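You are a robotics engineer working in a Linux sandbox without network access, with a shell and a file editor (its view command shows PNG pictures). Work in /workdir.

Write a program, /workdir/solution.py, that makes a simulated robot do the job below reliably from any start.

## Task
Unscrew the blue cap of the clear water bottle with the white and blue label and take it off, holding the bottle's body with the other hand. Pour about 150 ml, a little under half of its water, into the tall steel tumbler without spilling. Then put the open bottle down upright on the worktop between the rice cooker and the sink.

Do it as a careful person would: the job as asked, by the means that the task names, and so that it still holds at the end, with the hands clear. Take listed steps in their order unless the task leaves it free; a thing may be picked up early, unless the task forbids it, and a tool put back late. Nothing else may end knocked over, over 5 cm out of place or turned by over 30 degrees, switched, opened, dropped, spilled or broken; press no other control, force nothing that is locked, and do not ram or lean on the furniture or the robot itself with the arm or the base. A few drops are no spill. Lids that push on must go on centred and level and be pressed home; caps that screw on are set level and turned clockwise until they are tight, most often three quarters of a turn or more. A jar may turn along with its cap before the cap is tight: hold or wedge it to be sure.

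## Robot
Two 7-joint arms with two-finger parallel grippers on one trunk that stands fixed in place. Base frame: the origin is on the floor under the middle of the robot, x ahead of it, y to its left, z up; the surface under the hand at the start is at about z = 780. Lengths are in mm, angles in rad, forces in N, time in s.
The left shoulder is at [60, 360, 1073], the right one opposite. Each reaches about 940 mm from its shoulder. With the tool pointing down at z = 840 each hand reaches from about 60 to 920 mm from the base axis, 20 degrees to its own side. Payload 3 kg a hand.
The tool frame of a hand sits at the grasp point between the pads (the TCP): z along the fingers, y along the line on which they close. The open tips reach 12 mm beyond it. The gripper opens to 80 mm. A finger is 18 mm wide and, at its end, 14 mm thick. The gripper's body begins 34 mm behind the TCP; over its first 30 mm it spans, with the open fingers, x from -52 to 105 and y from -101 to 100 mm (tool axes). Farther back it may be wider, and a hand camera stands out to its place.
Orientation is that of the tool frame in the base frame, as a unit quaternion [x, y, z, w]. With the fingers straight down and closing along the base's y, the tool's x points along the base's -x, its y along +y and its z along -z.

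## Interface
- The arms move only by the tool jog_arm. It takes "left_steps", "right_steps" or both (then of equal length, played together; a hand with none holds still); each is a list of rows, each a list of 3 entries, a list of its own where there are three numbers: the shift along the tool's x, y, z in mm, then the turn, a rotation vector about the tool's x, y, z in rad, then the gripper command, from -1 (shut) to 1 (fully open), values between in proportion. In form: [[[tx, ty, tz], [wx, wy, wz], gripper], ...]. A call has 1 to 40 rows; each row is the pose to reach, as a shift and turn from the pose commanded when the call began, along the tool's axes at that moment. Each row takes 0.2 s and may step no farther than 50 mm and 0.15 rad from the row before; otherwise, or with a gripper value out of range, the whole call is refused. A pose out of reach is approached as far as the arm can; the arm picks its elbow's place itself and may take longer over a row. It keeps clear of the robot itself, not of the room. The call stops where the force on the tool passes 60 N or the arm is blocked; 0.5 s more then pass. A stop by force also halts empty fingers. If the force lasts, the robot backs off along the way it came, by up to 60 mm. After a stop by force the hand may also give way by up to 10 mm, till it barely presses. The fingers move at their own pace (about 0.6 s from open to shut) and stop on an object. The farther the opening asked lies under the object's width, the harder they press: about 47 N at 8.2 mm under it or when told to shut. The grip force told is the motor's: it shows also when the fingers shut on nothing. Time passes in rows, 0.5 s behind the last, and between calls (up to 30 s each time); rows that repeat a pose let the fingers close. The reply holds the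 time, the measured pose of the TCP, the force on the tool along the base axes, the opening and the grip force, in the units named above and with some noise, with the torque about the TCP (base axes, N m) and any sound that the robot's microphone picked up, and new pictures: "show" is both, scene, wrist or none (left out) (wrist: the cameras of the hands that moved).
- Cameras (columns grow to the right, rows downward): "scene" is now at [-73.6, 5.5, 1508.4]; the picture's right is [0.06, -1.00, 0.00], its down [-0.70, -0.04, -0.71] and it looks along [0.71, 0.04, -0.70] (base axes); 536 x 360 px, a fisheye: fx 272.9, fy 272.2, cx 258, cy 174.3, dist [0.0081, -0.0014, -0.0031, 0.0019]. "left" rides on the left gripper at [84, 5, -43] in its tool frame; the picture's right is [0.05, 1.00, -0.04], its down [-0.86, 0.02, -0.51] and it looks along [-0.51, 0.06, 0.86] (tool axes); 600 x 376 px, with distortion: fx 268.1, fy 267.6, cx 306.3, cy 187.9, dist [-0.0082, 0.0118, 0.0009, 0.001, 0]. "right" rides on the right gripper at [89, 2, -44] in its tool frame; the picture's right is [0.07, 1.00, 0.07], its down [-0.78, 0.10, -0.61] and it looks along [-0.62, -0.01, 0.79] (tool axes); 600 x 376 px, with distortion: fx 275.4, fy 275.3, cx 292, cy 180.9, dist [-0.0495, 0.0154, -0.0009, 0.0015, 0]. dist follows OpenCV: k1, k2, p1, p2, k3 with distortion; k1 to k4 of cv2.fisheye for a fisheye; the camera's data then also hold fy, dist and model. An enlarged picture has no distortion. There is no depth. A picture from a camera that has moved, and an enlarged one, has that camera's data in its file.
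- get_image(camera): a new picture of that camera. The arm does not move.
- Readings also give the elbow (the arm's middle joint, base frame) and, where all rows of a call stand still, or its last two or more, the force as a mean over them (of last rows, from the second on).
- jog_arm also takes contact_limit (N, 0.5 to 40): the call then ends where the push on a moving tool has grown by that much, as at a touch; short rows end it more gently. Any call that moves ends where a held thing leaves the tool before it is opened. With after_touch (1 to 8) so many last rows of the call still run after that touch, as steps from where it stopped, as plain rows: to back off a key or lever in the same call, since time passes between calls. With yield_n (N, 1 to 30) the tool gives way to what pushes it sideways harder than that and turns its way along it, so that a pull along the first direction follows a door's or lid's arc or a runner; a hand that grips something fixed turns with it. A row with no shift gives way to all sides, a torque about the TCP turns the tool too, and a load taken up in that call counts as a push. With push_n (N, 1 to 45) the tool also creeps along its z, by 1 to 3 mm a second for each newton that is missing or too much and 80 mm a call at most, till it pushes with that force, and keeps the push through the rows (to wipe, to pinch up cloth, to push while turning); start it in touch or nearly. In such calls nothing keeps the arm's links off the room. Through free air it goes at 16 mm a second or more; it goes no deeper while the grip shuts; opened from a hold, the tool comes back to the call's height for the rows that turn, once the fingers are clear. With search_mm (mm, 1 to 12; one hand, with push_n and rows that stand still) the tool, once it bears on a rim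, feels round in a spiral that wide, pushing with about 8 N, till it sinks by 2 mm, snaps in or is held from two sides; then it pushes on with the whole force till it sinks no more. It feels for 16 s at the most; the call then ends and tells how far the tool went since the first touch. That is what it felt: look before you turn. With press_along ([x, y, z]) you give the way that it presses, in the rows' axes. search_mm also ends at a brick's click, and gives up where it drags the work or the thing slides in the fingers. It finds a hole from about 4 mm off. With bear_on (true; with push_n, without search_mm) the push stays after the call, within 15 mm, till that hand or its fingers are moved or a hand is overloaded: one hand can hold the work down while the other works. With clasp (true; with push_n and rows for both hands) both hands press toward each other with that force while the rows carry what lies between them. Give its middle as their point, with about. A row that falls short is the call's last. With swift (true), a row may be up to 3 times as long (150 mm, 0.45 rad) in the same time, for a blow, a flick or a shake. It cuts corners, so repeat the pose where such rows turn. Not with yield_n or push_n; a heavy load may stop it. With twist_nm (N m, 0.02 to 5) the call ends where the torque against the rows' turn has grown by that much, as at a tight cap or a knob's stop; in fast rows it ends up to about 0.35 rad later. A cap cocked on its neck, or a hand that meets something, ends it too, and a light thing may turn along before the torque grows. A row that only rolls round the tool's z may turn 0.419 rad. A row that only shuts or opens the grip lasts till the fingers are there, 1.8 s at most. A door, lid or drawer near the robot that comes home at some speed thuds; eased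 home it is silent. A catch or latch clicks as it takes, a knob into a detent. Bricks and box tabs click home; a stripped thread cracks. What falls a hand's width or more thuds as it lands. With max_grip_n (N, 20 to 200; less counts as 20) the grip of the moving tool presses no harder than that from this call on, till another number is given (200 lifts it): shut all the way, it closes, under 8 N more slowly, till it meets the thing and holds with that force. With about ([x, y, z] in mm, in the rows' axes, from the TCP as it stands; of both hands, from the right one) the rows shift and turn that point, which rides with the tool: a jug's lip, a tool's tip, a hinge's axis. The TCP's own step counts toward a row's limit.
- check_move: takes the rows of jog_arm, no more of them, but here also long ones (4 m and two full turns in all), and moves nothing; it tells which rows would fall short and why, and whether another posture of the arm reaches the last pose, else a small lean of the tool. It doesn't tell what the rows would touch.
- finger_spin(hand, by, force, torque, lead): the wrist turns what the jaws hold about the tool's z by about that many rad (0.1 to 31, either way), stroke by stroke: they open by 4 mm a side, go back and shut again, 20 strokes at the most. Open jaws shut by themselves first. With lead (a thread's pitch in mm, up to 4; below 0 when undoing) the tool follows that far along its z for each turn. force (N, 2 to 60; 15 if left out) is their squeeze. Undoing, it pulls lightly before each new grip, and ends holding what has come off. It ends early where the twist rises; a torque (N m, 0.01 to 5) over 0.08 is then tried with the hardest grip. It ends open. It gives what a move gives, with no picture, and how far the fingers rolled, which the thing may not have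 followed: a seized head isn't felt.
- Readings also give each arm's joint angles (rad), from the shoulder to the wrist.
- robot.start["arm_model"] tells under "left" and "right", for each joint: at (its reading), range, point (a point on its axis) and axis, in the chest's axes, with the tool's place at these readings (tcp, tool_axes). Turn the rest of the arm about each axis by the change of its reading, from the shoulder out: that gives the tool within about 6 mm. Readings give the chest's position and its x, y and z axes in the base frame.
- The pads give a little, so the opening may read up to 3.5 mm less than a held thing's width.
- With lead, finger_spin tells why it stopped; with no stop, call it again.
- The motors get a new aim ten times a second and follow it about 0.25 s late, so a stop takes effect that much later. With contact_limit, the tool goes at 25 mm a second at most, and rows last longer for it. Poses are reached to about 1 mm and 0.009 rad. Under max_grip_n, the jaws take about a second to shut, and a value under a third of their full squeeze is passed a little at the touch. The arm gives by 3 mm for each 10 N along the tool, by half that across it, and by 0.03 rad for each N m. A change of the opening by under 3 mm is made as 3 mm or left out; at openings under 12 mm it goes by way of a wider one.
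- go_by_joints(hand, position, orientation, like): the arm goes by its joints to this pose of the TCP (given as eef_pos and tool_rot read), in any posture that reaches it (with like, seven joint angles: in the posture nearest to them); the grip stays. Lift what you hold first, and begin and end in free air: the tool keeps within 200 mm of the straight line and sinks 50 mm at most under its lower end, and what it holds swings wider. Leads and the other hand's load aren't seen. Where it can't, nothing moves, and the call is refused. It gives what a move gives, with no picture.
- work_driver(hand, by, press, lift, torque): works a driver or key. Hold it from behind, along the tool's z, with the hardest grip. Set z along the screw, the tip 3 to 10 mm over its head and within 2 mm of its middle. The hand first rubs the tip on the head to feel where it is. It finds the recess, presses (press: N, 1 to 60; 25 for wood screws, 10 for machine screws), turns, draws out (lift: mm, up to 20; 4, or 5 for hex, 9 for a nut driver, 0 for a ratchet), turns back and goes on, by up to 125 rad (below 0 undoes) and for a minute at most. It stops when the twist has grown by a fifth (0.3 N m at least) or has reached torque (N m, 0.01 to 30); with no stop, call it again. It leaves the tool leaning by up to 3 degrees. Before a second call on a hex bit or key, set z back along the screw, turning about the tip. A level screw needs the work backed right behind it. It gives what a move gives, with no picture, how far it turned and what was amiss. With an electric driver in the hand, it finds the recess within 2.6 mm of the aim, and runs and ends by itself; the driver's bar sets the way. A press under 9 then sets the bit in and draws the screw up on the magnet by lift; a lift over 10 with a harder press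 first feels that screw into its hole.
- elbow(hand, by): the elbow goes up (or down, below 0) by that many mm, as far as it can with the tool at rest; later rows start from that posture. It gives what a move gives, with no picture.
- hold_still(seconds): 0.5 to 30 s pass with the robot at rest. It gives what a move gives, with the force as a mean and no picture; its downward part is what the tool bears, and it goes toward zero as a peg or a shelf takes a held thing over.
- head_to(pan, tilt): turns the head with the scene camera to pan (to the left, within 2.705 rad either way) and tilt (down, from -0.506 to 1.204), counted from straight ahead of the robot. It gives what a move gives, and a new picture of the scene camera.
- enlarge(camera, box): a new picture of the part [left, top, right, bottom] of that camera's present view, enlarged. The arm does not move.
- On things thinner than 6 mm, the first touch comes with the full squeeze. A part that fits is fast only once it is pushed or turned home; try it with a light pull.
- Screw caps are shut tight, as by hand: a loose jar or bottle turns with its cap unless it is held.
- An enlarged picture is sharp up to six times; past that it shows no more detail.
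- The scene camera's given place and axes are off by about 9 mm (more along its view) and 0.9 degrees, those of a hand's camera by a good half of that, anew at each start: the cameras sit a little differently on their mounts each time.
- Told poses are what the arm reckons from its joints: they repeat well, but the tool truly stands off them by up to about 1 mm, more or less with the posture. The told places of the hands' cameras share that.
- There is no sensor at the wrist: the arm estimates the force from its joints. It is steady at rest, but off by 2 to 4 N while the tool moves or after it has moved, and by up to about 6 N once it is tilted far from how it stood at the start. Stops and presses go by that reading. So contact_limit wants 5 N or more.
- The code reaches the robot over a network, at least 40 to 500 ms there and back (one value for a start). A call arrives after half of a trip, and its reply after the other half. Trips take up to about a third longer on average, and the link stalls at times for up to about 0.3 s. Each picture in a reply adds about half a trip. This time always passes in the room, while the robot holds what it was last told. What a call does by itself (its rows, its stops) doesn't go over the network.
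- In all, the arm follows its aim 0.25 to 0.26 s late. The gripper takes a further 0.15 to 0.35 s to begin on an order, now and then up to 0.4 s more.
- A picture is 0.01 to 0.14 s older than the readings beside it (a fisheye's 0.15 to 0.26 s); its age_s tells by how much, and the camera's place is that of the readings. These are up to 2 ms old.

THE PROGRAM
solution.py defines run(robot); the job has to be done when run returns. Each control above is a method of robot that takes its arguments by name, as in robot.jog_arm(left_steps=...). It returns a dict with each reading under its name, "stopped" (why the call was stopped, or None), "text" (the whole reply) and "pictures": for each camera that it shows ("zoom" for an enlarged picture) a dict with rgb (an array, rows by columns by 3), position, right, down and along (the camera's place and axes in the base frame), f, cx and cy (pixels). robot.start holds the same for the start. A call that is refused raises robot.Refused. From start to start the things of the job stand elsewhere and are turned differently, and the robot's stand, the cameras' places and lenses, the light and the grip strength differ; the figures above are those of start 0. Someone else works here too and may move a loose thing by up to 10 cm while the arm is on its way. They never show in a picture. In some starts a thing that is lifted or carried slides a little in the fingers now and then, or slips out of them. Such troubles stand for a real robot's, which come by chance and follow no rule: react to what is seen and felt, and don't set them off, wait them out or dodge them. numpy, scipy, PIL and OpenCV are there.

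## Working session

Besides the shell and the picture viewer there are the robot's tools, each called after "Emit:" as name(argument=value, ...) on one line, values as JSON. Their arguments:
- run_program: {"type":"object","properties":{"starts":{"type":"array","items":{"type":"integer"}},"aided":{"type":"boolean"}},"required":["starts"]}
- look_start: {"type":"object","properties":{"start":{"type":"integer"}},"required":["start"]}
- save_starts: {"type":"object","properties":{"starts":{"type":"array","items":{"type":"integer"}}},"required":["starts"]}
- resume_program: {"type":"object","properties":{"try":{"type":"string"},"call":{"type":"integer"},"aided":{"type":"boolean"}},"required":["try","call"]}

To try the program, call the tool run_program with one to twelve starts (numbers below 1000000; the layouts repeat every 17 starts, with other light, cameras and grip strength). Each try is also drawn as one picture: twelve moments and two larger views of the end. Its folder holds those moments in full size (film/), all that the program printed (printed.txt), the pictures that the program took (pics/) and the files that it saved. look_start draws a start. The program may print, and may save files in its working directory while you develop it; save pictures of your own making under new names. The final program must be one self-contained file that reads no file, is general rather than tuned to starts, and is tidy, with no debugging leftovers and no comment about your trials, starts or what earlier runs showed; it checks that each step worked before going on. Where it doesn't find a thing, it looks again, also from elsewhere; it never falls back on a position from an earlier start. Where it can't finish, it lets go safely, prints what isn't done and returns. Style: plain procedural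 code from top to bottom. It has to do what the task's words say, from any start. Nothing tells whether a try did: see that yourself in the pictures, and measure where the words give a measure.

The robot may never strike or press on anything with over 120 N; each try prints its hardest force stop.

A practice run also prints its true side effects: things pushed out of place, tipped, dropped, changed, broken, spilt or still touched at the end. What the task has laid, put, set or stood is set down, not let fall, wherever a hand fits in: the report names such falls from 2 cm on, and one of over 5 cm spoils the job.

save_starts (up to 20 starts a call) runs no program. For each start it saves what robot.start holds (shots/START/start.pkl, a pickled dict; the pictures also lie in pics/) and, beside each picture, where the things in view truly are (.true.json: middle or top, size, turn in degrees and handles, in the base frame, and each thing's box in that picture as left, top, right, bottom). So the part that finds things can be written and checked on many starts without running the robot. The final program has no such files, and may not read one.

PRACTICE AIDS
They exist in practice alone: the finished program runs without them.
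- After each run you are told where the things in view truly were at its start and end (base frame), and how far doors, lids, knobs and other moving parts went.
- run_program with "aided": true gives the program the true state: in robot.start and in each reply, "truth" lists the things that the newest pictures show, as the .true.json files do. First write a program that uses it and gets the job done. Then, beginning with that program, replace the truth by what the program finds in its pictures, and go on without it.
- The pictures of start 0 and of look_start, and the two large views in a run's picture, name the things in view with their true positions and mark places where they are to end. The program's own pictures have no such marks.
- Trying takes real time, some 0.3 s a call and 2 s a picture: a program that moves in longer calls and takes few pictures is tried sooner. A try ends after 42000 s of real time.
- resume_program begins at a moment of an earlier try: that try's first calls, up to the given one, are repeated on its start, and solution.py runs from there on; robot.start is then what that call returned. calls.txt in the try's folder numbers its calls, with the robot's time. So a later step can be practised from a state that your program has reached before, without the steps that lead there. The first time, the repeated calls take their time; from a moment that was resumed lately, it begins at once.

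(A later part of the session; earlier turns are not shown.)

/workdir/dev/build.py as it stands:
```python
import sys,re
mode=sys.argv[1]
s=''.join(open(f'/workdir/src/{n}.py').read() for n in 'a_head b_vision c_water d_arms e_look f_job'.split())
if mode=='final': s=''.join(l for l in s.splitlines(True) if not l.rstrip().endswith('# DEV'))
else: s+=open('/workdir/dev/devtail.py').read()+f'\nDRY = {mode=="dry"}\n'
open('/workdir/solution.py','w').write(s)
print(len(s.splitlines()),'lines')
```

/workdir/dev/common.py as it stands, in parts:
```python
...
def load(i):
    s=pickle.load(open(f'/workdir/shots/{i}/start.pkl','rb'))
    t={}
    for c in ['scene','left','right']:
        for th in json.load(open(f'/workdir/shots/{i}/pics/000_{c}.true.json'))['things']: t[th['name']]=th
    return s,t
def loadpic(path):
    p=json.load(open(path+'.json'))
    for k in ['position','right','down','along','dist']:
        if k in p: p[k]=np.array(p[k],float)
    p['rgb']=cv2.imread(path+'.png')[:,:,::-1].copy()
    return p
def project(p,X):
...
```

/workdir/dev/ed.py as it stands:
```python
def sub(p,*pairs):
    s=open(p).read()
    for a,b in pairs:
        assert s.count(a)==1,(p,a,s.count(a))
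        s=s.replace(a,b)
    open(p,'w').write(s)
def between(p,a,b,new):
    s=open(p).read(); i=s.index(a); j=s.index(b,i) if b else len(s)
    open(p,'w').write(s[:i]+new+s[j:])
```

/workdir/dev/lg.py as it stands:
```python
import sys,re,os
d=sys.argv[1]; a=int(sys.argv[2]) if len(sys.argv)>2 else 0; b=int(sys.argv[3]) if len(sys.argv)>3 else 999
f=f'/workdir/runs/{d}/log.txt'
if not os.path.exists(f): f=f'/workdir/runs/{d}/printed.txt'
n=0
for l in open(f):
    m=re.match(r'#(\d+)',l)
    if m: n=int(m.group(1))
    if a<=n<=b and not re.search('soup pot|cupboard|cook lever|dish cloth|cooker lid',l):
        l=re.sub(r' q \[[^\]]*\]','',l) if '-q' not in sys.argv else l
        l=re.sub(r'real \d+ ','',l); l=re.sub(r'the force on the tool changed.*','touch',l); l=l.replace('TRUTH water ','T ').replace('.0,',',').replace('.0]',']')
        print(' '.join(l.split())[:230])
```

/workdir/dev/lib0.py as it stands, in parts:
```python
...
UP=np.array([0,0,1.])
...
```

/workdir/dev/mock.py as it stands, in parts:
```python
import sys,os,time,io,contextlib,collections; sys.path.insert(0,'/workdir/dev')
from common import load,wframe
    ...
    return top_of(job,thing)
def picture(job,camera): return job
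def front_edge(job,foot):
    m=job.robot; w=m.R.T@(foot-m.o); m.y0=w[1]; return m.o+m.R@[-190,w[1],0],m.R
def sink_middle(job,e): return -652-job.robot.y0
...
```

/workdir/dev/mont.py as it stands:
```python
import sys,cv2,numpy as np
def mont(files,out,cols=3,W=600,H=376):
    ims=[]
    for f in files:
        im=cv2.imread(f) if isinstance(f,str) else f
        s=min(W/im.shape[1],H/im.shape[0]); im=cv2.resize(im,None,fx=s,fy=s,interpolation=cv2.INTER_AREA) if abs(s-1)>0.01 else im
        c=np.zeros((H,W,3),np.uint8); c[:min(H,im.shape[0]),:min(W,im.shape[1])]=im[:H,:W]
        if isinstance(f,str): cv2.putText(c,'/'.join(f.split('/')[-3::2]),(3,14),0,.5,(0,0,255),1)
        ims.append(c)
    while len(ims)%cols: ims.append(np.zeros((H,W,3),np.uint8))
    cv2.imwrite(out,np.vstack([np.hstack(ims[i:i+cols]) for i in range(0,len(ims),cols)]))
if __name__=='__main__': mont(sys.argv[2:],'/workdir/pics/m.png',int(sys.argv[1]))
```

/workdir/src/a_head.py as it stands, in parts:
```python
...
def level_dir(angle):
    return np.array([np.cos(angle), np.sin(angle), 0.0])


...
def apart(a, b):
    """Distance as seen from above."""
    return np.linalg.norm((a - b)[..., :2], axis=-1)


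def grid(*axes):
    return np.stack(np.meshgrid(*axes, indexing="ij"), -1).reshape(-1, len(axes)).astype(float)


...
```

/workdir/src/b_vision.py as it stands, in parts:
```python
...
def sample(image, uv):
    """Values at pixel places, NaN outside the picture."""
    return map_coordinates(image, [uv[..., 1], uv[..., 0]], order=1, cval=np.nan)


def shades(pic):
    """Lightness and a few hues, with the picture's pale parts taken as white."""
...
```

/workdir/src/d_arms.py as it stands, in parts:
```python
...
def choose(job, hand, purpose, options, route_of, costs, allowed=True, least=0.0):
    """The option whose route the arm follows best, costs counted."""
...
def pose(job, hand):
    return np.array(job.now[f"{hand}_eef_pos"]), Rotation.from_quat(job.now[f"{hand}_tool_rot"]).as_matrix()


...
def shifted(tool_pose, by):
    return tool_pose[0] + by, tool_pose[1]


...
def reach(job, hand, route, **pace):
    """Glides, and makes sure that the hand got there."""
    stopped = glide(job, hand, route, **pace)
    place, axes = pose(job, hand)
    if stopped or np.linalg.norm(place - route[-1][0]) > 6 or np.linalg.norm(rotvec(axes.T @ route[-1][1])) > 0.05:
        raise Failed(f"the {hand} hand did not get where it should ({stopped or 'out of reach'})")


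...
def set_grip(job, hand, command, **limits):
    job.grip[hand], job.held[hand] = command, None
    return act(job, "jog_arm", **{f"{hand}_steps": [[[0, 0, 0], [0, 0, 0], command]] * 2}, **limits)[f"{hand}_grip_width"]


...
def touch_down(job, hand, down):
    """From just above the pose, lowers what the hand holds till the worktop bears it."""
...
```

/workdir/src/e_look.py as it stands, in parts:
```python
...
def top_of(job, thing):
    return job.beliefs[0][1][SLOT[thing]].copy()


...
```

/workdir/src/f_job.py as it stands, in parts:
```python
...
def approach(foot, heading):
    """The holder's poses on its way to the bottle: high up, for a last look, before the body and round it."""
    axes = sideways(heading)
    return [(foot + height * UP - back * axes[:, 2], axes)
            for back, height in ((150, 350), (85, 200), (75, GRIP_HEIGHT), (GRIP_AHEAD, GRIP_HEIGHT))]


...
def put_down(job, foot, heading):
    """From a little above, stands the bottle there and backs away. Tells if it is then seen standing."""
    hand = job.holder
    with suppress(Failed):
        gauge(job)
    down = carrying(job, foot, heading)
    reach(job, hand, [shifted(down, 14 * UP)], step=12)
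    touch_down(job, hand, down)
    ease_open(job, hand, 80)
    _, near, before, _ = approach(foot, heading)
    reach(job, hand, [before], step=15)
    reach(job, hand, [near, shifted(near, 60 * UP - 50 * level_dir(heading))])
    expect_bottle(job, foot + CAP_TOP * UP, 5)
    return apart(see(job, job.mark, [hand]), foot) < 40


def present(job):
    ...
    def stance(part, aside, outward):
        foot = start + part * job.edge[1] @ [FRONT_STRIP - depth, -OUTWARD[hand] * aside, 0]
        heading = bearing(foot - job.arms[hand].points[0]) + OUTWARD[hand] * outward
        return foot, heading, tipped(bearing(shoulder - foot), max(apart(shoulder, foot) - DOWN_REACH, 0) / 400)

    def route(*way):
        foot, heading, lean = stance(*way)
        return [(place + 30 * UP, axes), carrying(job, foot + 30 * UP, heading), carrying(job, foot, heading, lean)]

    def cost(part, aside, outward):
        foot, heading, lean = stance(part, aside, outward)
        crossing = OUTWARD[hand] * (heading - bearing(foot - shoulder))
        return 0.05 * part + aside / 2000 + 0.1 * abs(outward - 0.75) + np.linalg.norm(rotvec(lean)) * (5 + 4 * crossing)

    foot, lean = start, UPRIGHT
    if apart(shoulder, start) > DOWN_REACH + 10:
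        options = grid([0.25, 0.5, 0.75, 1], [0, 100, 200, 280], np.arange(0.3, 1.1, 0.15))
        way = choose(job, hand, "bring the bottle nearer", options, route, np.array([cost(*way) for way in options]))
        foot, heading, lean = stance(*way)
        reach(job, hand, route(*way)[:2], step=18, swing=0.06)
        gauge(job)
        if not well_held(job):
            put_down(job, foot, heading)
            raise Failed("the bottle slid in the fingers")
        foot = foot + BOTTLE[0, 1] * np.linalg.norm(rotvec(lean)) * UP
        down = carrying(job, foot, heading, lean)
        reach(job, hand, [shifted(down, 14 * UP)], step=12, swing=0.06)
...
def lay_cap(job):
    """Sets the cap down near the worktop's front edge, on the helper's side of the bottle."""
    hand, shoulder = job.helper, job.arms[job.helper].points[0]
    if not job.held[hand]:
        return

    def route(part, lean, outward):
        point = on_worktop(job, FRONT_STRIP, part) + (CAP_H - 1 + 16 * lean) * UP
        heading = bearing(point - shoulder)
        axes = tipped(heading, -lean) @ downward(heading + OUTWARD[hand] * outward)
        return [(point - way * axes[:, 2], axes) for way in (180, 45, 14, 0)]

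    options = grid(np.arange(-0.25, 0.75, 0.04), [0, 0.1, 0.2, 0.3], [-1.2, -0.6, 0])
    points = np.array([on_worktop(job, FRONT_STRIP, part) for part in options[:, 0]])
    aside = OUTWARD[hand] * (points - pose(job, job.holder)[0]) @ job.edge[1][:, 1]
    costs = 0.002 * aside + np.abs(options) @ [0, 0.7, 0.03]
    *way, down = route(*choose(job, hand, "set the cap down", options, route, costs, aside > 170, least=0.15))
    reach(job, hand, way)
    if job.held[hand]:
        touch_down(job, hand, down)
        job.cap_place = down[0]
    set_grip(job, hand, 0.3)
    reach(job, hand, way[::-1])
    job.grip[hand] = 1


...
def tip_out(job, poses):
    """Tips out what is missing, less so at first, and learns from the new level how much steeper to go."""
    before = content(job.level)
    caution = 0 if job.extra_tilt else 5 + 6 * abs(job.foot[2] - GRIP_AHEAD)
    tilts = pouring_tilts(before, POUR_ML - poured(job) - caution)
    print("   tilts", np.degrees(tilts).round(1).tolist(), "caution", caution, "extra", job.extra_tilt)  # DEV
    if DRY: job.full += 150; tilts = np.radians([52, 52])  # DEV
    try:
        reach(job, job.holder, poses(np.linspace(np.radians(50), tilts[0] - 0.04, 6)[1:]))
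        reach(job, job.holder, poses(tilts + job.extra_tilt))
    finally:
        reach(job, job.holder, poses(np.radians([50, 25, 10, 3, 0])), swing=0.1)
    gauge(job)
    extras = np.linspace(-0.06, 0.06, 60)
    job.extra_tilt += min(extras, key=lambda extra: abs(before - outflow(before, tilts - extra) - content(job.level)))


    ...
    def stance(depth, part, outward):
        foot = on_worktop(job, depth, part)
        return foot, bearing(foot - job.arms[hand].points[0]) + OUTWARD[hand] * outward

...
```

```bash
cd /workdir && cat runs/014_start111/printed.txt; ls runs/014_start111/pics; cat runs/014_start111/calls.txt | tail -20; python3 dev/lg.py 013_start111 55 90
```

```text
shut 68.0 [588.4, -235.6, 794.0] [0.7, 0.5, 3.7] 31.9 23.8 ([589.0, -236.0, 789.0], 1, -123.0)
open 69.5 [588.2, -235.6, 794.0] [0.3, 0.2, 2.6] 51.9 0.0 ([581.0, -229.0, 789.0], 1, -123.0)
wait 73.0 [588.3, -235.6, 794.1] [0.4, 0.4, 2.6] 51.9 0.2 ([581.0, -229.0, 789.0], 1, -123.0)
right at [ 587.8 -235.8  805.5] err [-0.5 -0.2 -0.6] 0.000 q [0.119, 0.454, 0.103, 2.238, -0.094, 0.456, -0.529] F [1.3, 0.5, 3.8] w 51.9 0.0
up 74.9 [587.9, -235.7, 805.5] [1.2, 0.2, 3.9] 51.9 0.0 ([581.0, -229.0, 800.0], 1, -123.0)
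wide 76.3 [587.9, -235.7, 805.5] [1.3, 0.5, 4.0] 79.9 0.1 ([577.0, -227.0, 788.0], 0, -123.0)
070_right.json
070_right.png
071_zoom.json
071_zoom.png
072_right.json
072_right.png
073_right.json
073_right.png
075_zoom.json
075_zoom.png
077_right.json
077_right.png
078_zoom.json
078_zoom.png
079_right.json
079_right.png
080_zoom.json
080_zoom.png
52 27.8 s enlarge
53 29.6 s jog_arm
54 29.6 s get_image
55 29.7 s enlarge
56 31.3 s jog_arm
57 57.3 s finger_spin
58 59.1 s jog_arm
59 61.6 s jog_arm
60 64.9 s jog_arm
61 67.0 s jog_arm
62 68.0 s jog_arm
63 68.1 s enlarge
64 69.5 s jog_arm
65 73.0 s jog_arm
66 73.1 s enlarge
67 73.9 s jog_arm
68 74.9 s jog_arm
69 75.0 s enlarge
70 76.3 s jog_arm
71 76.4 s enlarge
#56 jog_arm right rows 5 t=31.3 [702.2, 19.6, 989.7] F [-1.1, -1.5, 3.3] w 51.9 0.1
#57 finger_spin right rows 0 t=57.3 [701.6, 18.9, 998.1] F [-0.4, 0.7, 3.1] w 31.9 22.2 ['fingers rolled: -7.679', 'strokes: 3', 'stopped: it has come off its thread and is still held']
T bottle [702, 19, 884] tilt 0 yaw -8.0
T bottle cap [703, 19, 993] tilt 1 yaw 69.0
#58 jog_arm right rows 6 t=59.1 [701.3, 18.9, 1073.2] F [1, -0.7, 1.8] w 31.9 23.3
T bottle cap [702, 19, 1068] tilt 1 yaw 69.0
#59 jog_arm right rows 10 t=61.6 [701.3, 19, 1073] F [1.7, -0.4, 2.1] w 31.9 22.9
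T bottle cap [702, 18, 1068] tilt 2 yaw -128.0
choose set the cap down [-0.21 0. -0.6 ] ease 0.50 best 0.50
#60 jog_arm right rows 13 t=64.9 [586.9, -235.3, 809] F [-0.2, 0.3, 2.8] w 31.9 23.3
T bottle [702, 20, 884] tilt 0 yaw -8.0
T bottle cap [587, -236, 804] tilt 1 yaw -123.0
#61 jog_arm right rows 12 t=67.0 [588, -235.4, 793.9] F [0.5, 0.3, 3.8] w 31.9 23.5 ["stopped in row 8 (right hand): touch
T bottle cap [589, -236, 789] tilt 1 yaw -123.0
#62 jog_arm right rows 2 t=68.4 [588, -235.4, 793.9] F [0.6, 0.3, 3.2] w 51.9 0.1
T bottle cap [581, -229, 789] tilt 1 yaw -123.0
#63 jog_arm right rows 6 t=70.1 [588.7, -237, 975.1] F [1.2, -0.3, 2.6] w 51.9 0.1
T bottle cap [582, -231, 970] tilt 1 yaw -123.0
choose watch [ 0.4 110. ] ease 0.50 best 0.50
#64 jog_arm right rows 7 t=72.1 [727.7, -314.2, 1175.9] F [0.6, 0.4, 2.2] w 79.9 0.1 ['heard: thud, thud, thud, thud']
T bottle [702, 19, 884] tilt 0 yaw -8.0
T bottle [702, 20, 884] tilt 0 yaw -8.0
look right tumbler guess [-11. 1. -0.] fit [-0.1 2.4 -0.8]
-> err [-1. -0.4 -0.1] sd [1.6 1.2 1.3]
choose pour [0.75 1.25] ease 0.43 best 0.50
#67 jog_arm left rows 15 t=76.0 [738.1, 200.5, 1069.2] F [1.7, -0.9, -7.9] w 59.6 34.7
T bottle [741, 202, 1095] tilt 0 yaw 3.0
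#68 hold_still left rows 0 t=77.5 [738.2, 200.3, 1069.3] F [3.1, -0.1, -7.5] w 59.6 33.4
water_line [-14.2 -14.1 96.9] 0.0 [ 0. 0. 131.2] 0.046
gauge [-79. 0. 3.2] seat [ 0. 0. -0.] level 130.8 poured 0
look left tumbler guess [-11. 10. -0.] fit [-2.1 0.8 0.2]
-> err [-1. -0. 0.] sd [1.4 1. 1.3]
look right tumbler guess [-11. 2. 0.] fit [-0. 2.8 -0.5]
-> err [-1. 0.1 0.1] sd [1.4 1. 1.3]
#74 jog_arm left rows 10 t=80.8 [834.4, 211.7, 1010.1] F [-0.6, -0.4, -7.4] w 59.6 34.3
T bottle [851, 200, 1026] tilt 49 yaw 14.0
T bottle [850, 200, 1026] tilt 49 yaw 14.0
T bottle [850, 200, 1025] tilt 50 yaw 14.0
look right tumbler guess [-11. 2. 0.] fit [-0.2 2.3 -0.5]
-> err [-1. 0.1 0.1] sd [1.3 1. 1.3]
tilts [71.1, 73.1, 75.1, 76.6, 78, 78.5, 79, 79.5, 80, 80.5, 81, 81.5, 82, 82.6, 83.1, 83.6, 84.1, 84.6, 85.1, 85.6, 86.1, 86.6, 87.1, 87.7, 88.2, 88.7, 89.2, 89.2, 89.2, 89.2, 89.2, 86, 82.9, 79.7, 76.6, 73.4, 70.3, 67.1] caution
#77 jog_arm left rows 5 t=82.8 [849.4, 196, 975.7] F [0.7, -1.1, -7.6] w 59.6 34.4
T bottle [869, 181, 984] tilt 68 yaw 26.0
#78 jog_arm left rows 38 t=91.0 [847.8, 197.6, 979.6] F [1.6, 0.2, -6.7] w 59.6 33.7
T bottle [867, 183, 988] tilt 67 yaw 26.0
#79 jog_arm left rows 15 t=94.5 [737.5, 201.2, 1067.6] F [2.1, -1.4, -7.8] w 59.6 33.9
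T bottle [740, 203, 1093] tilt 0 yaw 3.0
#80 hold_still left rows 0 t=96.1 [738, 201.1, 1067.9] F [1.9, -0.7, -7.2] w 59.6 33.8
T bottle [741, 203, 1094] tilt 0 yaw 3.0
water_line [ 0.5 0.4 118.6] 0.185 [ -0.2 0.2 119.3] 0.035
depth 36.5 0.125 0.067
gauge [-80.4 0.3 3.8] seat [ 0. 0. -0.2] level 83.5 poured 134
choose pour [0.75 1.25] ease 0.43 best 0.50
#82 jog_arm left rows 2 t=97.6 [737.5, 200, 1071.5] F [1.7, -0.3, -6.7] w 59.6 34.0
T bottle [740, 202, 1097] tilt 1 yaw 3.0
#83 hold_still left rows 0 t=99.2 [737.7, 200.2, 1070.7] F [1.4, -0.2, -6.5] w 59.6 33.3
T bottle [740, 202, 1096] tilt 1 yaw 3.0
water_line [ -0.2 0.1 120. ] 0.188 [ -1.3 -0.3 120.9] 0.036
depth 36.5 0.129 0.064
gauge [-80.4 0.6 4.3] seat [ 0. 0. -0.4] level 83.5 poured 134
look left tumbler guess [-9. 10. 0.] fit [-2. 1.1 0.9]
-> err [-1. 0.3 0.1] sd [1.3 0.9 1.3]
look right tumbler guess [-9. -4. 0.] fit [-0.2 2.4 -0.4]
-> err [-1. 0.3 0.1] sd [1.3 0.9 1.3]
#89 jog_arm left rows 10 t=102.6 [833.9, 210.8, 1012] F [0.5, 0, -6.2] w 58.7 35.4
T bottle [850, 199, 1027] tilt 50 yaw 19.0
look right tumbler guess [-9. -2. 0.] fit [-0.2 2.3 -0.4]
-> err [-1. 0.4 0.1] sd [1.3 0.9 1.3]
tilts [78.2, 80.2, 82.2, 83.7, 85, 85.2, 85.5, 85.7, 85.9, 86.1, 86.4, 86.6, 86.8, 87, 87.2, 87.5, 87.5, 87.5, 87.5, 87.5, 85.6, 83.7, 81.8, 79.9, 78, 76.1, 74.2] caution 0 extra 0.007118644067796609
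```

```bash
cd /workdir && mkdir -p keep/cling && cp runs/014_start111/pics/* keep/cling/ && python3 dev/mont.py 2 keep/cling/070_right.png keep/cling/072_right.png keep/cling/077_right.png keep/cling/079_right.png; cat dev/common.py
```

```text
import pickle, json, numpy as np, cv2
def load(i):
    s=pickle.load(open(f'/workdir/shots/{i}/start.pkl','rb'))
    t={}
    for c in ['scene','left','right']:
        for th in json.load(open(f'/workdir/shots/{i}/pics/000_{c}.true.json'))['things']: t[th['name']]=th
    return s,t
def loadpic(path):
    p=json.load(open(path+'.json'))
    for k in ['position','right','down','along','dist']:
        if k in p: p[k]=np.array(p[k],float)
    p['rgb']=cv2.imread(path+'.png')[:,:,::-1].copy()
    return p
def project(p,X):
    d=np.asarray(X,float)-p['position']; x,y,z=d@p['right'],d@p['down'],d@p['along']
    k=p.get('dist'); fy=p.get('fy',p['f'])
    if p.get('model')=='fisheye':
        r=np.hypot(x,y)+1e-9; th=np.arctan2(r,z); t2=th*th
        s=th*(1+t2*(k[0]+t2*(k[1]+t2*(k[2]+t2*k[3]))))/r
        a,b=x*s,y*s
    else:
        z=np.maximum(z,1e-3); a,b=x/z,y/z
        if k is not None:
            r2=np.minimum(a*a+b*b,4); g=1+r2*(k[0]+r2*(k[1]+r2*k[4]))
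            a,b=a*g+2*k[2]*a*b+k[3]*(r2+2*a*a), b*g+k[2]*(r2+2*b*b)+2*k[3]*a*b
    return np.stack([p['cx']+p['f']*a,p['cy']+fy*b],-1)
def wframe(t):
    w=t['back worktop']; a=np.radians(w['yaw']+90)
    return np.array(w['top'],float),np.array([[np.cos(a),-np.sin(a),0],[np.sin(a),np.cos(a),0],[0,0,1]])
```

View /workdir/pics/m.png

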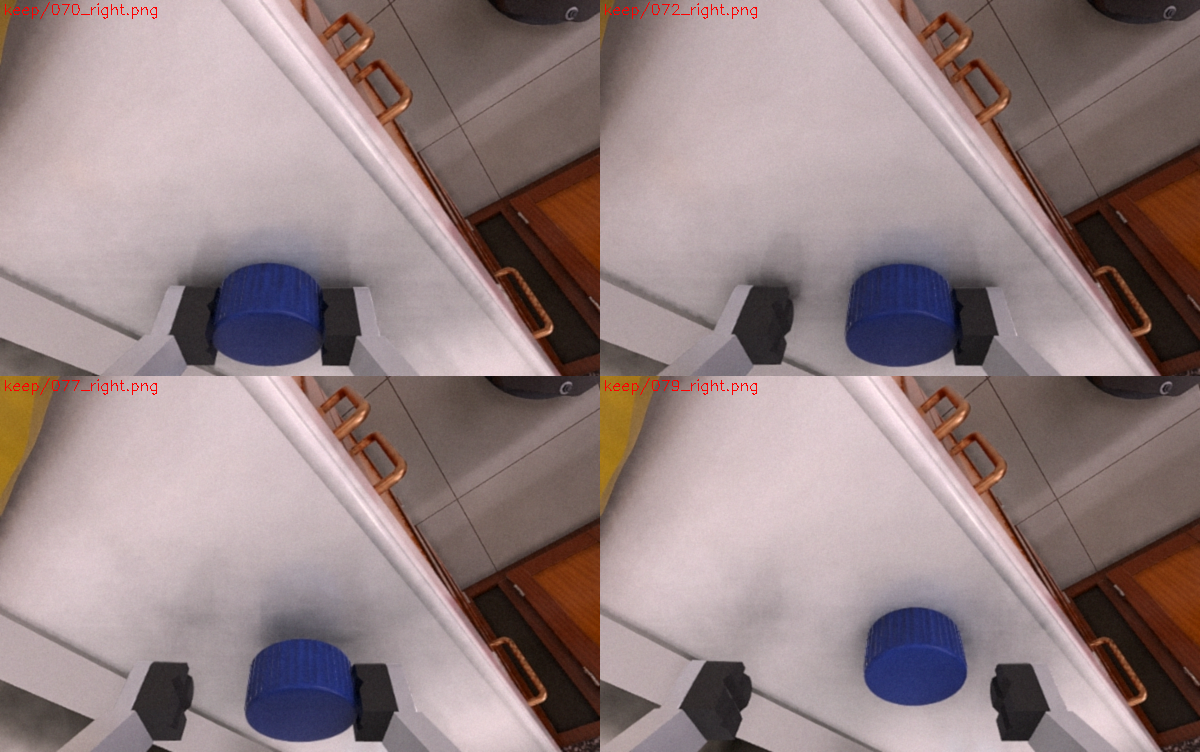

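```bash
cd /workdir && for d in runs/012_* runs/013_*; do echo == $d; python3 dev/lg.py ${d#runs/} | tail -22 | grep -E "^#|T bottle \[" | cut -c1-150; done
```

```text
== runs/012_start102
#79 hold_still left rows 0 t=111.3 [729.4, 329.9, 1185.3] F [1.9, 1, -0.5] w 79.6 0.0
#83 jog_arm right rows 19 t=117.4 [736.2, 195.9, 909.3] F [-2.1, 0.7, -5.7] w 57.8 27.2
T bottle [740, 196, 930] tilt 0 yaw -142.0
#84 hold_still left rows 0 t=119.1 [729.5, 329.9, 1185.3] F [2.3, 0.5, -0.6] w 79.6 0.1
T bottle [741, 196, 930] tilt 1 yaw -142.0
#86 jog_arm right rows 3 t=121.1 [735.9, 194.4, 876.6] F [-0.9, 0.4, -4.7] w 57.8 27.0
T bottle [740, 195, 897] tilt 0 yaw -142.0
#87 jog_arm right rows 12 t=123.6 [736.3, 195.5, 863.5] F [-0.9, 0.3, -5.3] w 57.8 27.3 ["stopped in row 9 (right hand): touch
T bottle [740, 196, 884] tilt 0 yaw -142.0
#88 jog_arm right rows 15 t=128.4 [735.8, 195.2, 863.2] F [-1, 0.4, -2] w 79.8 0.2
#89 jog_arm right rows 5 t=130.1 [664, 188.1, 863.4] F [0.4, 0.7, -1] w 79.8 0.1
#90 jog_arm right rows 6 t=132.0 [604, 183.5, 1043.5] F [-1.4, 1.5, -1.4] w 79.8 0.0
== runs/012_start103
#79 head_to left rows 0 t=95.1 [445.9, 688.1, 1063.9] F [-1.9, 2.1, -1.7] w 58.9 40.3
== runs/012_start104
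#50 jog_arm right rows 8 t=35.7 [616.1, -182, 881.6] F [0.2, -5.6, 28.2] w 56.4 44.1
T bottle [629, -186, 891] tilt 1 yaw 81.0
== runs/012_start106
#80 hold_still left rows 0 t=104.9 [731.4, 257.4, 1070.4] F [-0.8, 4, -3.9] w 58.9 32.3
#84 jog_arm left rows 10 t=109.1 [690, 351.2, 905.8] F [-0.2, 3.5, -3.4] w 58.9 32.5
T bottle [692, 353, 929] tilt 1 yaw 83.0
#85 hold_still left rows 0 t=110.8 [690.1, 351.3, 905.4] F [-0.1, 4, -3.7] w 58.9 32.2
#87 jog_arm left rows 3 t=112.8 [688.8, 352.3, 872.8] F [-1.9, 3.1, -1.5] w 58.9 31.5
T bottle [692, 353, 896] tilt 0 yaw 83.0
#88 jog_arm left rows 11 t=115.0 [690.4, 352.1, 860.5] F [-0.1, 2.8, -1.2] w 58.9 32.2 ["stopped in row 7 (left hand): touch
T bottle [693, 353, 884] tilt 0 yaw 84.0
#89 jog_arm left rows 15 t=119.8 [690.6, 352.2, 860.8] F [-0.6, 2.7, 2.4] w 79.7 0.0
T bottle [692, 353, 884] tilt 0 yaw 84.0
#90 jog_arm left rows 5 t=121.5 [628.7, 311.2, 860.3] F [-1.9, 2.2, 0.2] w 79.7 0.0
#91 jog_arm left rows 6 t=123.4 [579.8, 279, 1040.4] F [-1.4, 3.1, 0.1] w 79.7 0.0
== runs/012_start107
#83 jog_arm left rows 9 t=92.8 [694.9, 262.2, 924.9] F [-0.4, 2.9, -5.8] w 56.7 33.2
T bottle [698, 264, 935] tilt 2 yaw 161.0
#84 hold_still left rows 0 t=94.3 [695, 262.1, 924.9] F [-0.5, 2.7, -6] w 56.7 33.5
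T bottle [698, 263, 935] tilt 2 yaw 161.0
#86 jog_arm left rows 3 t=96.0 [692.7, 262.6, 892] F [-0.8, 2.4, -4.6] w 56.7 33.3
T bottle [696, 264, 902] tilt 1 yaw 161.0
#87 jog_arm left rows 11 t=98.2 [692.8, 263.2, 879.1] F [0.4, 3.6, -7] w 56.7 33.1 ["stopped in row 8 (left hand): touch
T bottle [696, 265, 889] tilt 1 yaw 160.0
#88 jog_arm left rows 15 t=103.6 [693, 263.1, 879.3] F [0, 3.7, -2.5] w 79.8 0.1
T bottle [697, 264, 889] tilt 0 yaw 160.0
#89 jog_arm left rows 5 t=105.1 [627.2, 231.6, 867.1] F [0.3, 3, -0.6] w 79.8 0.0
#90 jog_arm left rows 6 t=106.9 [574.6, 205.5, 1046.6] F [-0.3, 2.5, -1.6] w 79.8 0.1
== runs/012_start108
#77 hold_still left rows 0 t=103.6 [793.3, 343.2, 1068.4] F [0.9, 2.5, -6.1] w 57.7 39.3
T bottle [796, 345, 1097] tilt 0 yaw -58.0
#81 jog_arm left rows 10 t=107.7 [681.2, 344.5, 903.3] F [-0.1, 0, -5] w 57.7 38.8
T bottle [684, 346, 932] tilt 0 yaw -59.0
#82 hold_still left rows 0 t=109.4 [681.1, 344.6, 903.4] F [-0.2, 0.3, -4.9] w 57.7 38.9
#84 jog_arm left rows 3 t=111.4 [679.8, 345.7, 870.1] F [0.6, 1.7, -3.6] w 57.7 39.7
T bottle [682, 347, 898] tilt 0 yaw -59.0
#85 jog_arm left rows 11 t=113.5 [680.6, 344.8, 858.1] F [-0.1, 0.7, -4] w 57.7 39.1 ["stopped in row 7 (left hand): touch
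T bottle [683, 346, 886] tilt 0 yaw -59.0
#86 jog_arm left rows 15 t=118.9 [679.8, 344.5, 858.4] F [1.1, 1.3, -2] w 79.8 0.0
#87 jog_arm left rows 5 t=120.6 [619.7, 306.7, 858.8] F [1.3, 2, -1.5] w 79.8 0.0
#88 jog_arm left rows 6 t=122.6 [568.5, 272.8, 1039.2] F [1.3, 1, -2.7] w 79.8 0.0
== runs/012_start109
T bottle [815, 268, 1091] tilt 0 yaw -54.0
#80 jog_arm left rows 10 t=103.9 [724.1, 245.3, 901.6] F [-2.7, -4.7, -3.8] w 60.5 21.9
T bottle [727, 246, 927] tilt 0 yaw -57.0
#81 hold_still left rows 0 t=105.6 [723.8, 245.2, 901.3] F [-2.7, -4.5, -3.9] w 60.5 21.9
#83 jog_arm left rows 3 t=107.5 [724, 246.1, 869.4] F [-2.3, -4.8, -4.1] w 60.5 22.4
T bottle [727, 247, 895] tilt 0 yaw -58.0
#84 jog_arm left rows 12 t=109.9 [724.2, 246.5, 855.9] F [-2.2, -4.8, -4.3] w 60.5 21.7 ["stopped in row 8 (left hand): touch
T bottle [727, 248, 882] tilt 1 yaw -58.0
#85 jog_arm left rows 15 t=113.6 [724.8, 246.5, 855.8] F [-2.4, -4.4, -0.4] w 79.6 0.1
T bottle [728, 247, 882] tilt 0 yaw -58.0
#86 jog_arm left rows 5 t=115.3 [658, 216, 856.1] F [-2.2, -3.2, -0.5] w 79.6 0.1
#87 jog_arm left rows 5 t=117.0 [604.9, 190.7, 1035.3] F [-2.4, -5.8, 1] w 79.6 0.1
== runs/012_start110
#81 jog_arm left rows 7 t=95.6 [676.5, 319.6, 896.4] F [-2.8, -2.5, -5.5] w 58.2 35.1
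T bottle [678, 321, 922] tilt 1 yaw -167.0
#82 hold_still left rows 0 t=97.3 [676.5, 319.5, 896.6] F [-3, -2.2, -5.8] w 58.2 34.6
T bottle [679, 321, 922] tilt 1 yaw -167.0
#84 jog_arm left rows 3 t=99.0 [675.1, 320.4, 863.6] F [-4.8, -1.8, -4.5] w 58.2 34.7
T bottle [677, 322, 889] tilt 1 yaw -167.0
#85 jog_arm left rows 11 t=101.2 [676.4, 321, 850.8] F [-2.9, -2.2, -3.2] w 58.2 34.7 ["stopped in row 8 (left hand): touch
T bottle [679, 322, 876] tilt 0 yaw -167.0
#86 jog_arm left rows 15 t=106.0 [676.4, 321.1, 850.9] F [-2.5, -1.9, -0.3] w 80.1 0.0
T bottle [679, 321, 876] tilt 0 yaw -168.0
#87 jog_arm left rows 5 t=107.7 [613.6, 283.2, 851.8] F [-2.7, -1.2, -2.6] w 80.1 0.1
#88 jog_arm left rows 6 t=109.5 [561.4, 252.3, 1031.3] F [-3.2, -1.9, -1.7] w 80.1 0.0
== runs/013_start103
#118 jog_arm right rows 6 t=158.0 [543, 251.8, 965] F [2.1, -2.5, -1.5] w 52.4 0.1
#120 jog_arm left rows 13 t=161.6 [347.3, 729.4, 913.1] F [-3.7, 2.7, 0.6] w 59.4 42.0
T bottle [345, 733, 924] tilt 1 yaw 97.0
#121 hold_still left rows 0 t=163.2 [347.2, 729.7, 913.5] F [-3.3, 2.8, 0.2] w 59.4 42.3
T bottle [345, 733, 925] tilt 1 yaw 97.0
#123 jog_arm left rows 3 t=165.0 [347.4, 729.3, 882.7] F [-4.4, 3.4, -0.7] w 59.4 42.2
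T bottle [345, 733, 894] tilt 2 yaw 97.0
#124 jog_arm left rows 12 t=167.3 [347.5, 729.7, 867.6] F [-2.3, 4.2, 1.6] w 59.4 42.5 ["stopped in row 8 (left hand): touch
T bottle [345, 733, 879] tilt 2 yaw 97.0
#125 jog_arm left rows 15 t=172.6 [347.4, 729.6, 867.6] F [-2.8, 4, 2.1] w 79.9 0.1
T bottle [344, 732, 878] tilt 0 yaw 99.0
#126 jog_arm left rows 5 t=174.3 [384.3, 667.8, 854.1] F [-2.5, 2.5, 3] w 79.9 0.0
#127 jog_arm left rows 6 t=176.1 [415.2, 618.7, 1034.2] F [-3.6, 1.9, 1.5] w 79.9 0.0
== runs/013_start104
#120 jog_arm right rows 17 t=165.3 [839.9, 18.5, 915.8] F [0, -0.7, -1.9] w 56.3 42.3
T bottle [843, 18, 940] tilt 1 yaw 126.0
#121 hold_still left rows 0 t=166.9 [723.5, 272.1, 1185.4] F [0.9, -0.2, -0.1] w 79.7 0.0
T bottle [843, 18, 939] tilt 1 yaw 126.0
#123 jog_arm right rows 3 t=168.8 [837.5, 18.1, 882.9] F [0.2, -0.4, -0.3] w 56.3 42.7
T bottle [840, 18, 907] tilt 0 yaw 126.0
#124 jog_arm right rows 12 t=171.3 [838.2, 18.1, 866.1] F [-3, 1.6, 3.2] w 56.3 42.3 ["stopped in row 9 (right hand): touch
T bottle [841, 17, 890] tilt 0 yaw 127.0
#125 jog_arm right rows 15 t=176.4 [838.2, 18.4, 866.2] F [-1.7, 0.9, 1.8] w 80.1 0.0
T bottle [840, 17, 890] tilt 0 yaw 127.0
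#126 jog_arm right rows 5 t=178.1 [769.2, 28.6, 865.5] F [-0.6, 0.1, 1.2] w 80.1 0.0
#127 jog_arm right rows 6 t=180.1 [709.6, 38, 1045.4] F [-2, 0.5, 0.5] w 80.1 0.1
== runs/013_start111
#99 jog_arm left rows 12 t=119.4 [698.8, 332, 906.4] F [2.1, -0.2, -6.8] w 58.7 34.3
T bottle [702, 334, 931] tilt 0 yaw 13.0
#100 hold_still left rows 0 t=120.9 [699.8, 332.1, 905.6] F [1.2, 0.1, -6.8] w 58.7 34.7
T bottle [703, 334, 931] tilt 0 yaw 13.0
#102 jog_arm left rows 3 t=122.5 [699.5, 332.2, 876] F [1.3, -0.8, -5.3] w 58.7 34.5
T bottle [703, 334, 901] tilt 0 yaw 13.0
#103 jog_arm left rows 12 t=124.7 [699.1, 332.4, 859.4] F [1.8, -0.8, -4.2] w 58.7 35.3 ["stopped in row 8 (left hand): touch
T bottle [702, 334, 884] tilt 0 yaw 13.0
#104 jog_arm left rows 15 t=129.1 [699.1, 332.4, 859.4] F [2.2, -0.7, -3.8] w 79.9 0.1
T bottle [702, 335, 884] tilt 0 yaw 13.0
#105 jog_arm left rows 5 t=130.6 [639.9, 294.4, 860.3] F [2, 0.1, -3.4] w 79.9 0.1
#106 jog_arm left rows 6 t=132.4 [589.5, 262.8, 1040.6] F [2.1, -0.3, -3.6] w 79.9 0.1
```

```bash
cd /workdir && cat > /tmp/e1.py <<'EOF'
import sys; sys.path.insert(0,'/workdir/dev')
from ed import sub,between
f='/workdir/src/f_job.py'
sub(f,
('''    _, near, before, _ = approach(foot, heading)
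    reach(job, hand, [before], step=15)
    reach(job, hand, [near, shifted(near, 60 * UP - 50 * level_dir(heading))])
''','''    reach(job, hand, [shifted(pose(job, hand), -75 * level_dir(heading))], step=15)
    near = approach(foot, heading)[1]
    reach(job, hand, [near, shifted(near, 60 * UP - 50 * level_dir(heading))])
'''),
('''        way = choose(job, hand, "bring the bottle nearer", options, route, np.array([cost(*way) for way in options]))
''','''        paths = np.array([np.linspace(start, stance(*way)[0], 20) for way in options])
        free = apart(paths, top_of(job, "tumbler")).min(1) > BODY_R + RIM_R + 15
        way = choose(job, hand, "bring the bottle nearer", options, route, [cost(*way) for way in options], free)
'''),
('''    costs = 0.002 * aside + np.abs(options) @ [0, 0.7, 0.03]
    *way, down = route(*choose(job, hand, "set the cap down", options, route, costs, aside > 170, least=0.15))
    reach(job, hand, way)
    if job.held[hand]:
        touch_down(job, hand, down)
        job.cap_place = down[0]
    set_grip(job, hand, 0.3)
    reach(job, hand, way[::-1])
    job.grip[hand] = 1
''','''    costs = 0.002 * aside + 0.7 * options[:, 1] - (0.03 + options[:, 1]) * options[:, 2]
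    high, above, near, down = route(*choose(job, hand, "set the cap down", options, route, costs, aside > 170, 0.15))
    reach(job, hand, [high, above, near])
    if job.held[hand]:
        touch_down(job, hand, down)
        job.cap_place = down[0]
    free_of_worktop = shifted(pose(job, hand), (4 + 30 * abs(down[1][2, 1])) * UP)
    for _ in range(5):
        set_grip(job, hand, 0.3)
        reach(job, hand, [free_of_worktop])
        set_grip(job, hand, 1)
        reach(job, hand, [above], step=15)
        if not cap_at_pads(job, hand):
            break
        reach(job, hand, [free_of_worktop], step=10)
    reach(job, hand, [high])


def cap_at_pads(job, hand):
    """Tells if the cap is seen between the fingers, where it may cling to a pad."""
    pic = picture(job, hand)
    place, axes = pose(job, hand)
    gap = place + grid([12], np.arange(-36, 37, 3), [7]) @ axes.T
    print("   cap_at_pads", sample(shades(pic)["blue"], project(pic, gap)).round(2))  # DEV
    return (sample(shades(pic)["blue"], project(pic, gap)) > 0.2).sum() > 3
'''),
('''5 + 6 * abs(job.foot[2] - GRIP_AHEAD)''','''6 * max(abs(job.foot[2] - GRIP_AHEAD) - 1, 0.3)'''),
)
sub('/workdir/dev/mock.py',('def picture(job,camera): return job\n','def picture(job,camera): return job\ndef cap_at_pads(job,hand): return False\n'))
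EOF
python3 /tmp/e1.py && python3 dev/mock.py | cut -c1-330
cat > /tmp/t.py <<'EOF'
import sys; sys.path.insert(0,'/workdir/dev')
from common import loadpic
exec(''.join(open(f'/workdir/src/{n}.py').read() for n in 'a_head b_vision'.split()))
import pickle
from common import load
np.set_printoptions(precision=2,suppress=True,linewidth=220)
import json
print(json.load(open('/workdir/keep/cling/077_right.json')).keys())
for n in ('077','079'):
    pic=loadpic(f'/workdir/keep/cling/{n}_right')
    place=np.array([587.9,-235.7,805.5]); x=(pic['position']-place)*[1,1,0]; x/=np.linalg.norm(x); axes=np.stack([x,np.cross(-UP,x),-UP],1)
    gap = place + grid([12], np.arange(-36, 37, 3), [7]) @ axes.T
    print(project(pic,gap)[[0,-1]], sample(shades(pic)["blue"], project(pic, gap)))
EOF
python3 /tmp/t.py
```

```text
0 B[  -3. -277.] U[ 123. -178.] right t=128 cpu 0.8 aa (44, 44) room 0.27 pot 226 cook 189 tap 229 watch:0.50 swing:0.50[0.75, 0.5] grip:0.50 bring:0.50[0.75, 0.0, 0.75] set:0.50[0.43, 0.0, -1.2] watch:0.50 pour:0.42[0.75, 1.25] stand:0.50[150.0, 0.5, 0.6] 
1 B[ -46. -310.] U[ 255. -116.] left t=132 cpu 1.0 aa (41, 46) room 0.25 pot 157 cook 413 tap 214 watch:0.50 swing:0.50[1.05, 0.5] grip:0.50 bring:0.47[1.0, 200.0, 0.45] set:-1.00[0.71, 0.0, 0.0] watch:0.50 pour:0.40[1.2, 1.25] set:0.35[-0.13, 0.3, 0.0] stand:0.50[190.0, 0.5, 1.2] 
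2 B[ -23. -284.] U[ 91. -65.] right t=128 cpu 0.8 aa (43, 44) room 0.27 pot 240 cook 313 tap 199 watch:0.50 swing:0.50[0.75, 0.5] grip:0.50 bring:0.50[1.0, 0.0, 0.6] set:0.44[0.39, 0.0, 0.0] watch:0.50 pour:0.42[0.75, 1.25] stand:0.50[110.0, 0.5, 0.6] 
3 B[ -41. -321.] U[  92. -167.] left t=121 cpu 0.8 aa (43, 37) room 0.25 pot 262 cook 335 tap 159 watch:0.50 swing:0.50[0.75, 0.5] grip:0.50 set:0.50[-0.21, 0.0, -1.2] watch:0.50 pour:0.42[0.75, 1.25] stand:0.50[150.0, 0.5, 0.6] 
4 B[ -47. -315.] U[ 142. -224.] left t=121 cpu 0.7 aa (43, 37) room 0.25 pot 259 cook 349 tap 116 watch:0.50 swing:0.50[0.75, 0.5] grip:0.50 set:0.50[-0.25, 0.0, -0.6] watch:0.50 pour:0.42[0.75, 1.25] stand:0.50[150.0, 0.5, 0.6] 
5 B[ -29. -270.] U[ 183. -113.] left t=121 cpu 0.7 aa (43, 37) room 0.25 pot 198 cook 346 tap 130 watch:0.50 swing:0.50[0.75, 0.5] grip:0.50 set:0.50[-0.21, 0.0, 0.0] watch:0.50 pour:0.42[0.75, 1.25] stand:0.50[150.0, 0.5, 0.6] 
6 B[ -48. -291.] U[ 225. -130.] left t=121 cpu 0.8 aa (43, 37) room 0.25 pot 177 cook 344 tap 143 watch:0.50 swing:0.50[0.75, 0.5] grip:0.50 set:0.50[-0.21, 0.0, -0.6] watch:0.50 pour:0.42[0.75, 1.25] stand:0.50[150.0, 0.5, 0.6] 
7 B[ -10. -290.] U[209. -91.] left t=120 cpu 0.7 aa (43, 37) room 0.25 pot 167 cook 338 tap 120 watch:0.50 swing:0.50[0.75, 0.5] grip:0.50 set:0.50[-0.21, 0.0, -0.6] watch:0.50 pour:0.42[0.75, 1.25] stand:0.50[150.0, 0.5, 0.6] 
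8 B[ -28. -301.] U[  98. -126.] left t=121 cpu 0.7 aa (43, 37) room 0.25 pot 250 cook 338 tap 141 watch:0.50 swing:0.50[0.75, 0.5] grip:0.50 set:0.50[-0.21, 0.0, -1.2] watch:0.50 pour:0.42[0.75, 1.25] stand:0.50[150.0, 0.5, 0.6] 
9 B[ -25. -298.] U[ 227. -216.] left t=121 cpu 0.8 aa (43, 37) room 0.25 pot 232 cook 352 tap 105 watch:0.50 swing:0.50[0.75, 0.5] grip:0.50 set:0.50[-0.25, 0.0, 0.0] watch:0.50 pour:0.42[0.75, 1.25] stand:0.50[150.0, 0.5, 0.6] 
10 B[ -55. -282.] U[ 60. -87.] left t=121 cpu 0.8 aa (43, 37) room 0.25 pot 261 cook 336 tap 91 watch:0.50 swing:0.50[0.75, 0.5] grip:0.50 set:0.50[-0.21, 0.0, -0.6] watch:0.50 pour:0.42[0.9, 1.25] stand:0.47[150.0, 0.5, 0.6] 
11 B[ -69. -277.] U[263. -63.] left t=121 cpu 0.8 aa (43, 37) room 0.25 pot 115 cook 315 tap 119 watch:0.50 swing:0.50[0.75, 0.5] grip:0.50 set:0.50[-0.21, 0.0, -0.6] watch:0.50 pour:0.42[0.75, 1.25] stand:0.50[190.0, 0.5, 0.6] 
12 B[ -30. -302.] U[131. -45.] left t=122 cpu 0.8 aa (43, 37) room 0.24 pot 187 cook 304 tap 137 watch:0.50 swing:0.50[0.75, 0.5] grip:0.50 set:0.50[-0.21, 0.0, -0.6] watch:0.50 pour:0.42[0.75, 1.25] stand:0.48[150.0, 0.5, 0.6] 
13 B[ -48. -308.] U[ 157. -162.] left t=120 cpu 0.8 aa (43, 36) room 0.25 pot 237 cook 343 tap 151 watch:0.50 swing:0.50[0.75, 0.5] grip:0.50 set:0.50[-0.25, 0.0, -0.6] watch:0.50 pour:0.42[0.75, 1.25] stand:0.50[150.0, 0.5, 0.6] 
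14 B[ -86. -284.] U[ 129. -166.] left t=121 cpu 0.8 aa (43, 37) room 0.25 pot 226 cook 325 tap 115 watch:0.50 swing:0.50[0.75, 0.5] grip:0.50 set:0.50[-0.17, 0.0, -1.2] watch:0.50 pour:0.42[0.75, 1.25] stand:0.50[190.0, 0.5, 0.6] 
15 B[  14. -287.] U[132. -62.] left t=122 cpu 0.8 aa (43, 37) room 0.25 pot 196 cook 321 tap 78 watch:0.50 swing:0.50[0.75, 0.5] grip:0.50 set:0.49[-0.21, 0.0, 0.0] watch:0.50 pour:0.42[0.75, 1.25] stand:0.50[150.0, 0.5, 0.6] 
16 B[ -37. -300.] U[235. -69.] left t=120 cpu 0.7 aa (43, 36) room 0.25 pot 131 cook 306 tap 98 watch:0.50 swing:0.50[0.75, 0.5] grip:0.50 set:0.50[-0.21, 0.0, -0.6] watch:0.50 pour:0.42[0.75, 1.25] stand:0.50[150.0, 0.5, 0.6] 
dict_keys(['position', 'right', 'down', 'along', 'f', 'cx', 'cy', 'fy', 'dist', 'model', 'age_s'])
[[147.22 300.99]
 [402.76 307.05]] [-0.01 -0.01 -0.01  0.    0.    0.01  0.01  0.01  0.02  0.02  0.29  0.4   0.37  0.4   0.45  0.43  0.45  0.45  0.47  0.38  0.08  0.01  0.    0.02  0.02]
[[147.24 300.99]
 [402.77 307.05]] [0.   0.01 0.01 0.   0.   0.01 0.01 0.01 0.01 0.01 0.01 0.37 0.41 0.41 0.42 0.42 0.4  0.41 0.42 0.41 0.32 0.01 0.01 0.04 0.01]
```

```bash
cd /workdir && python3 dev/build.py wet
```

```text
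1147 lines
```

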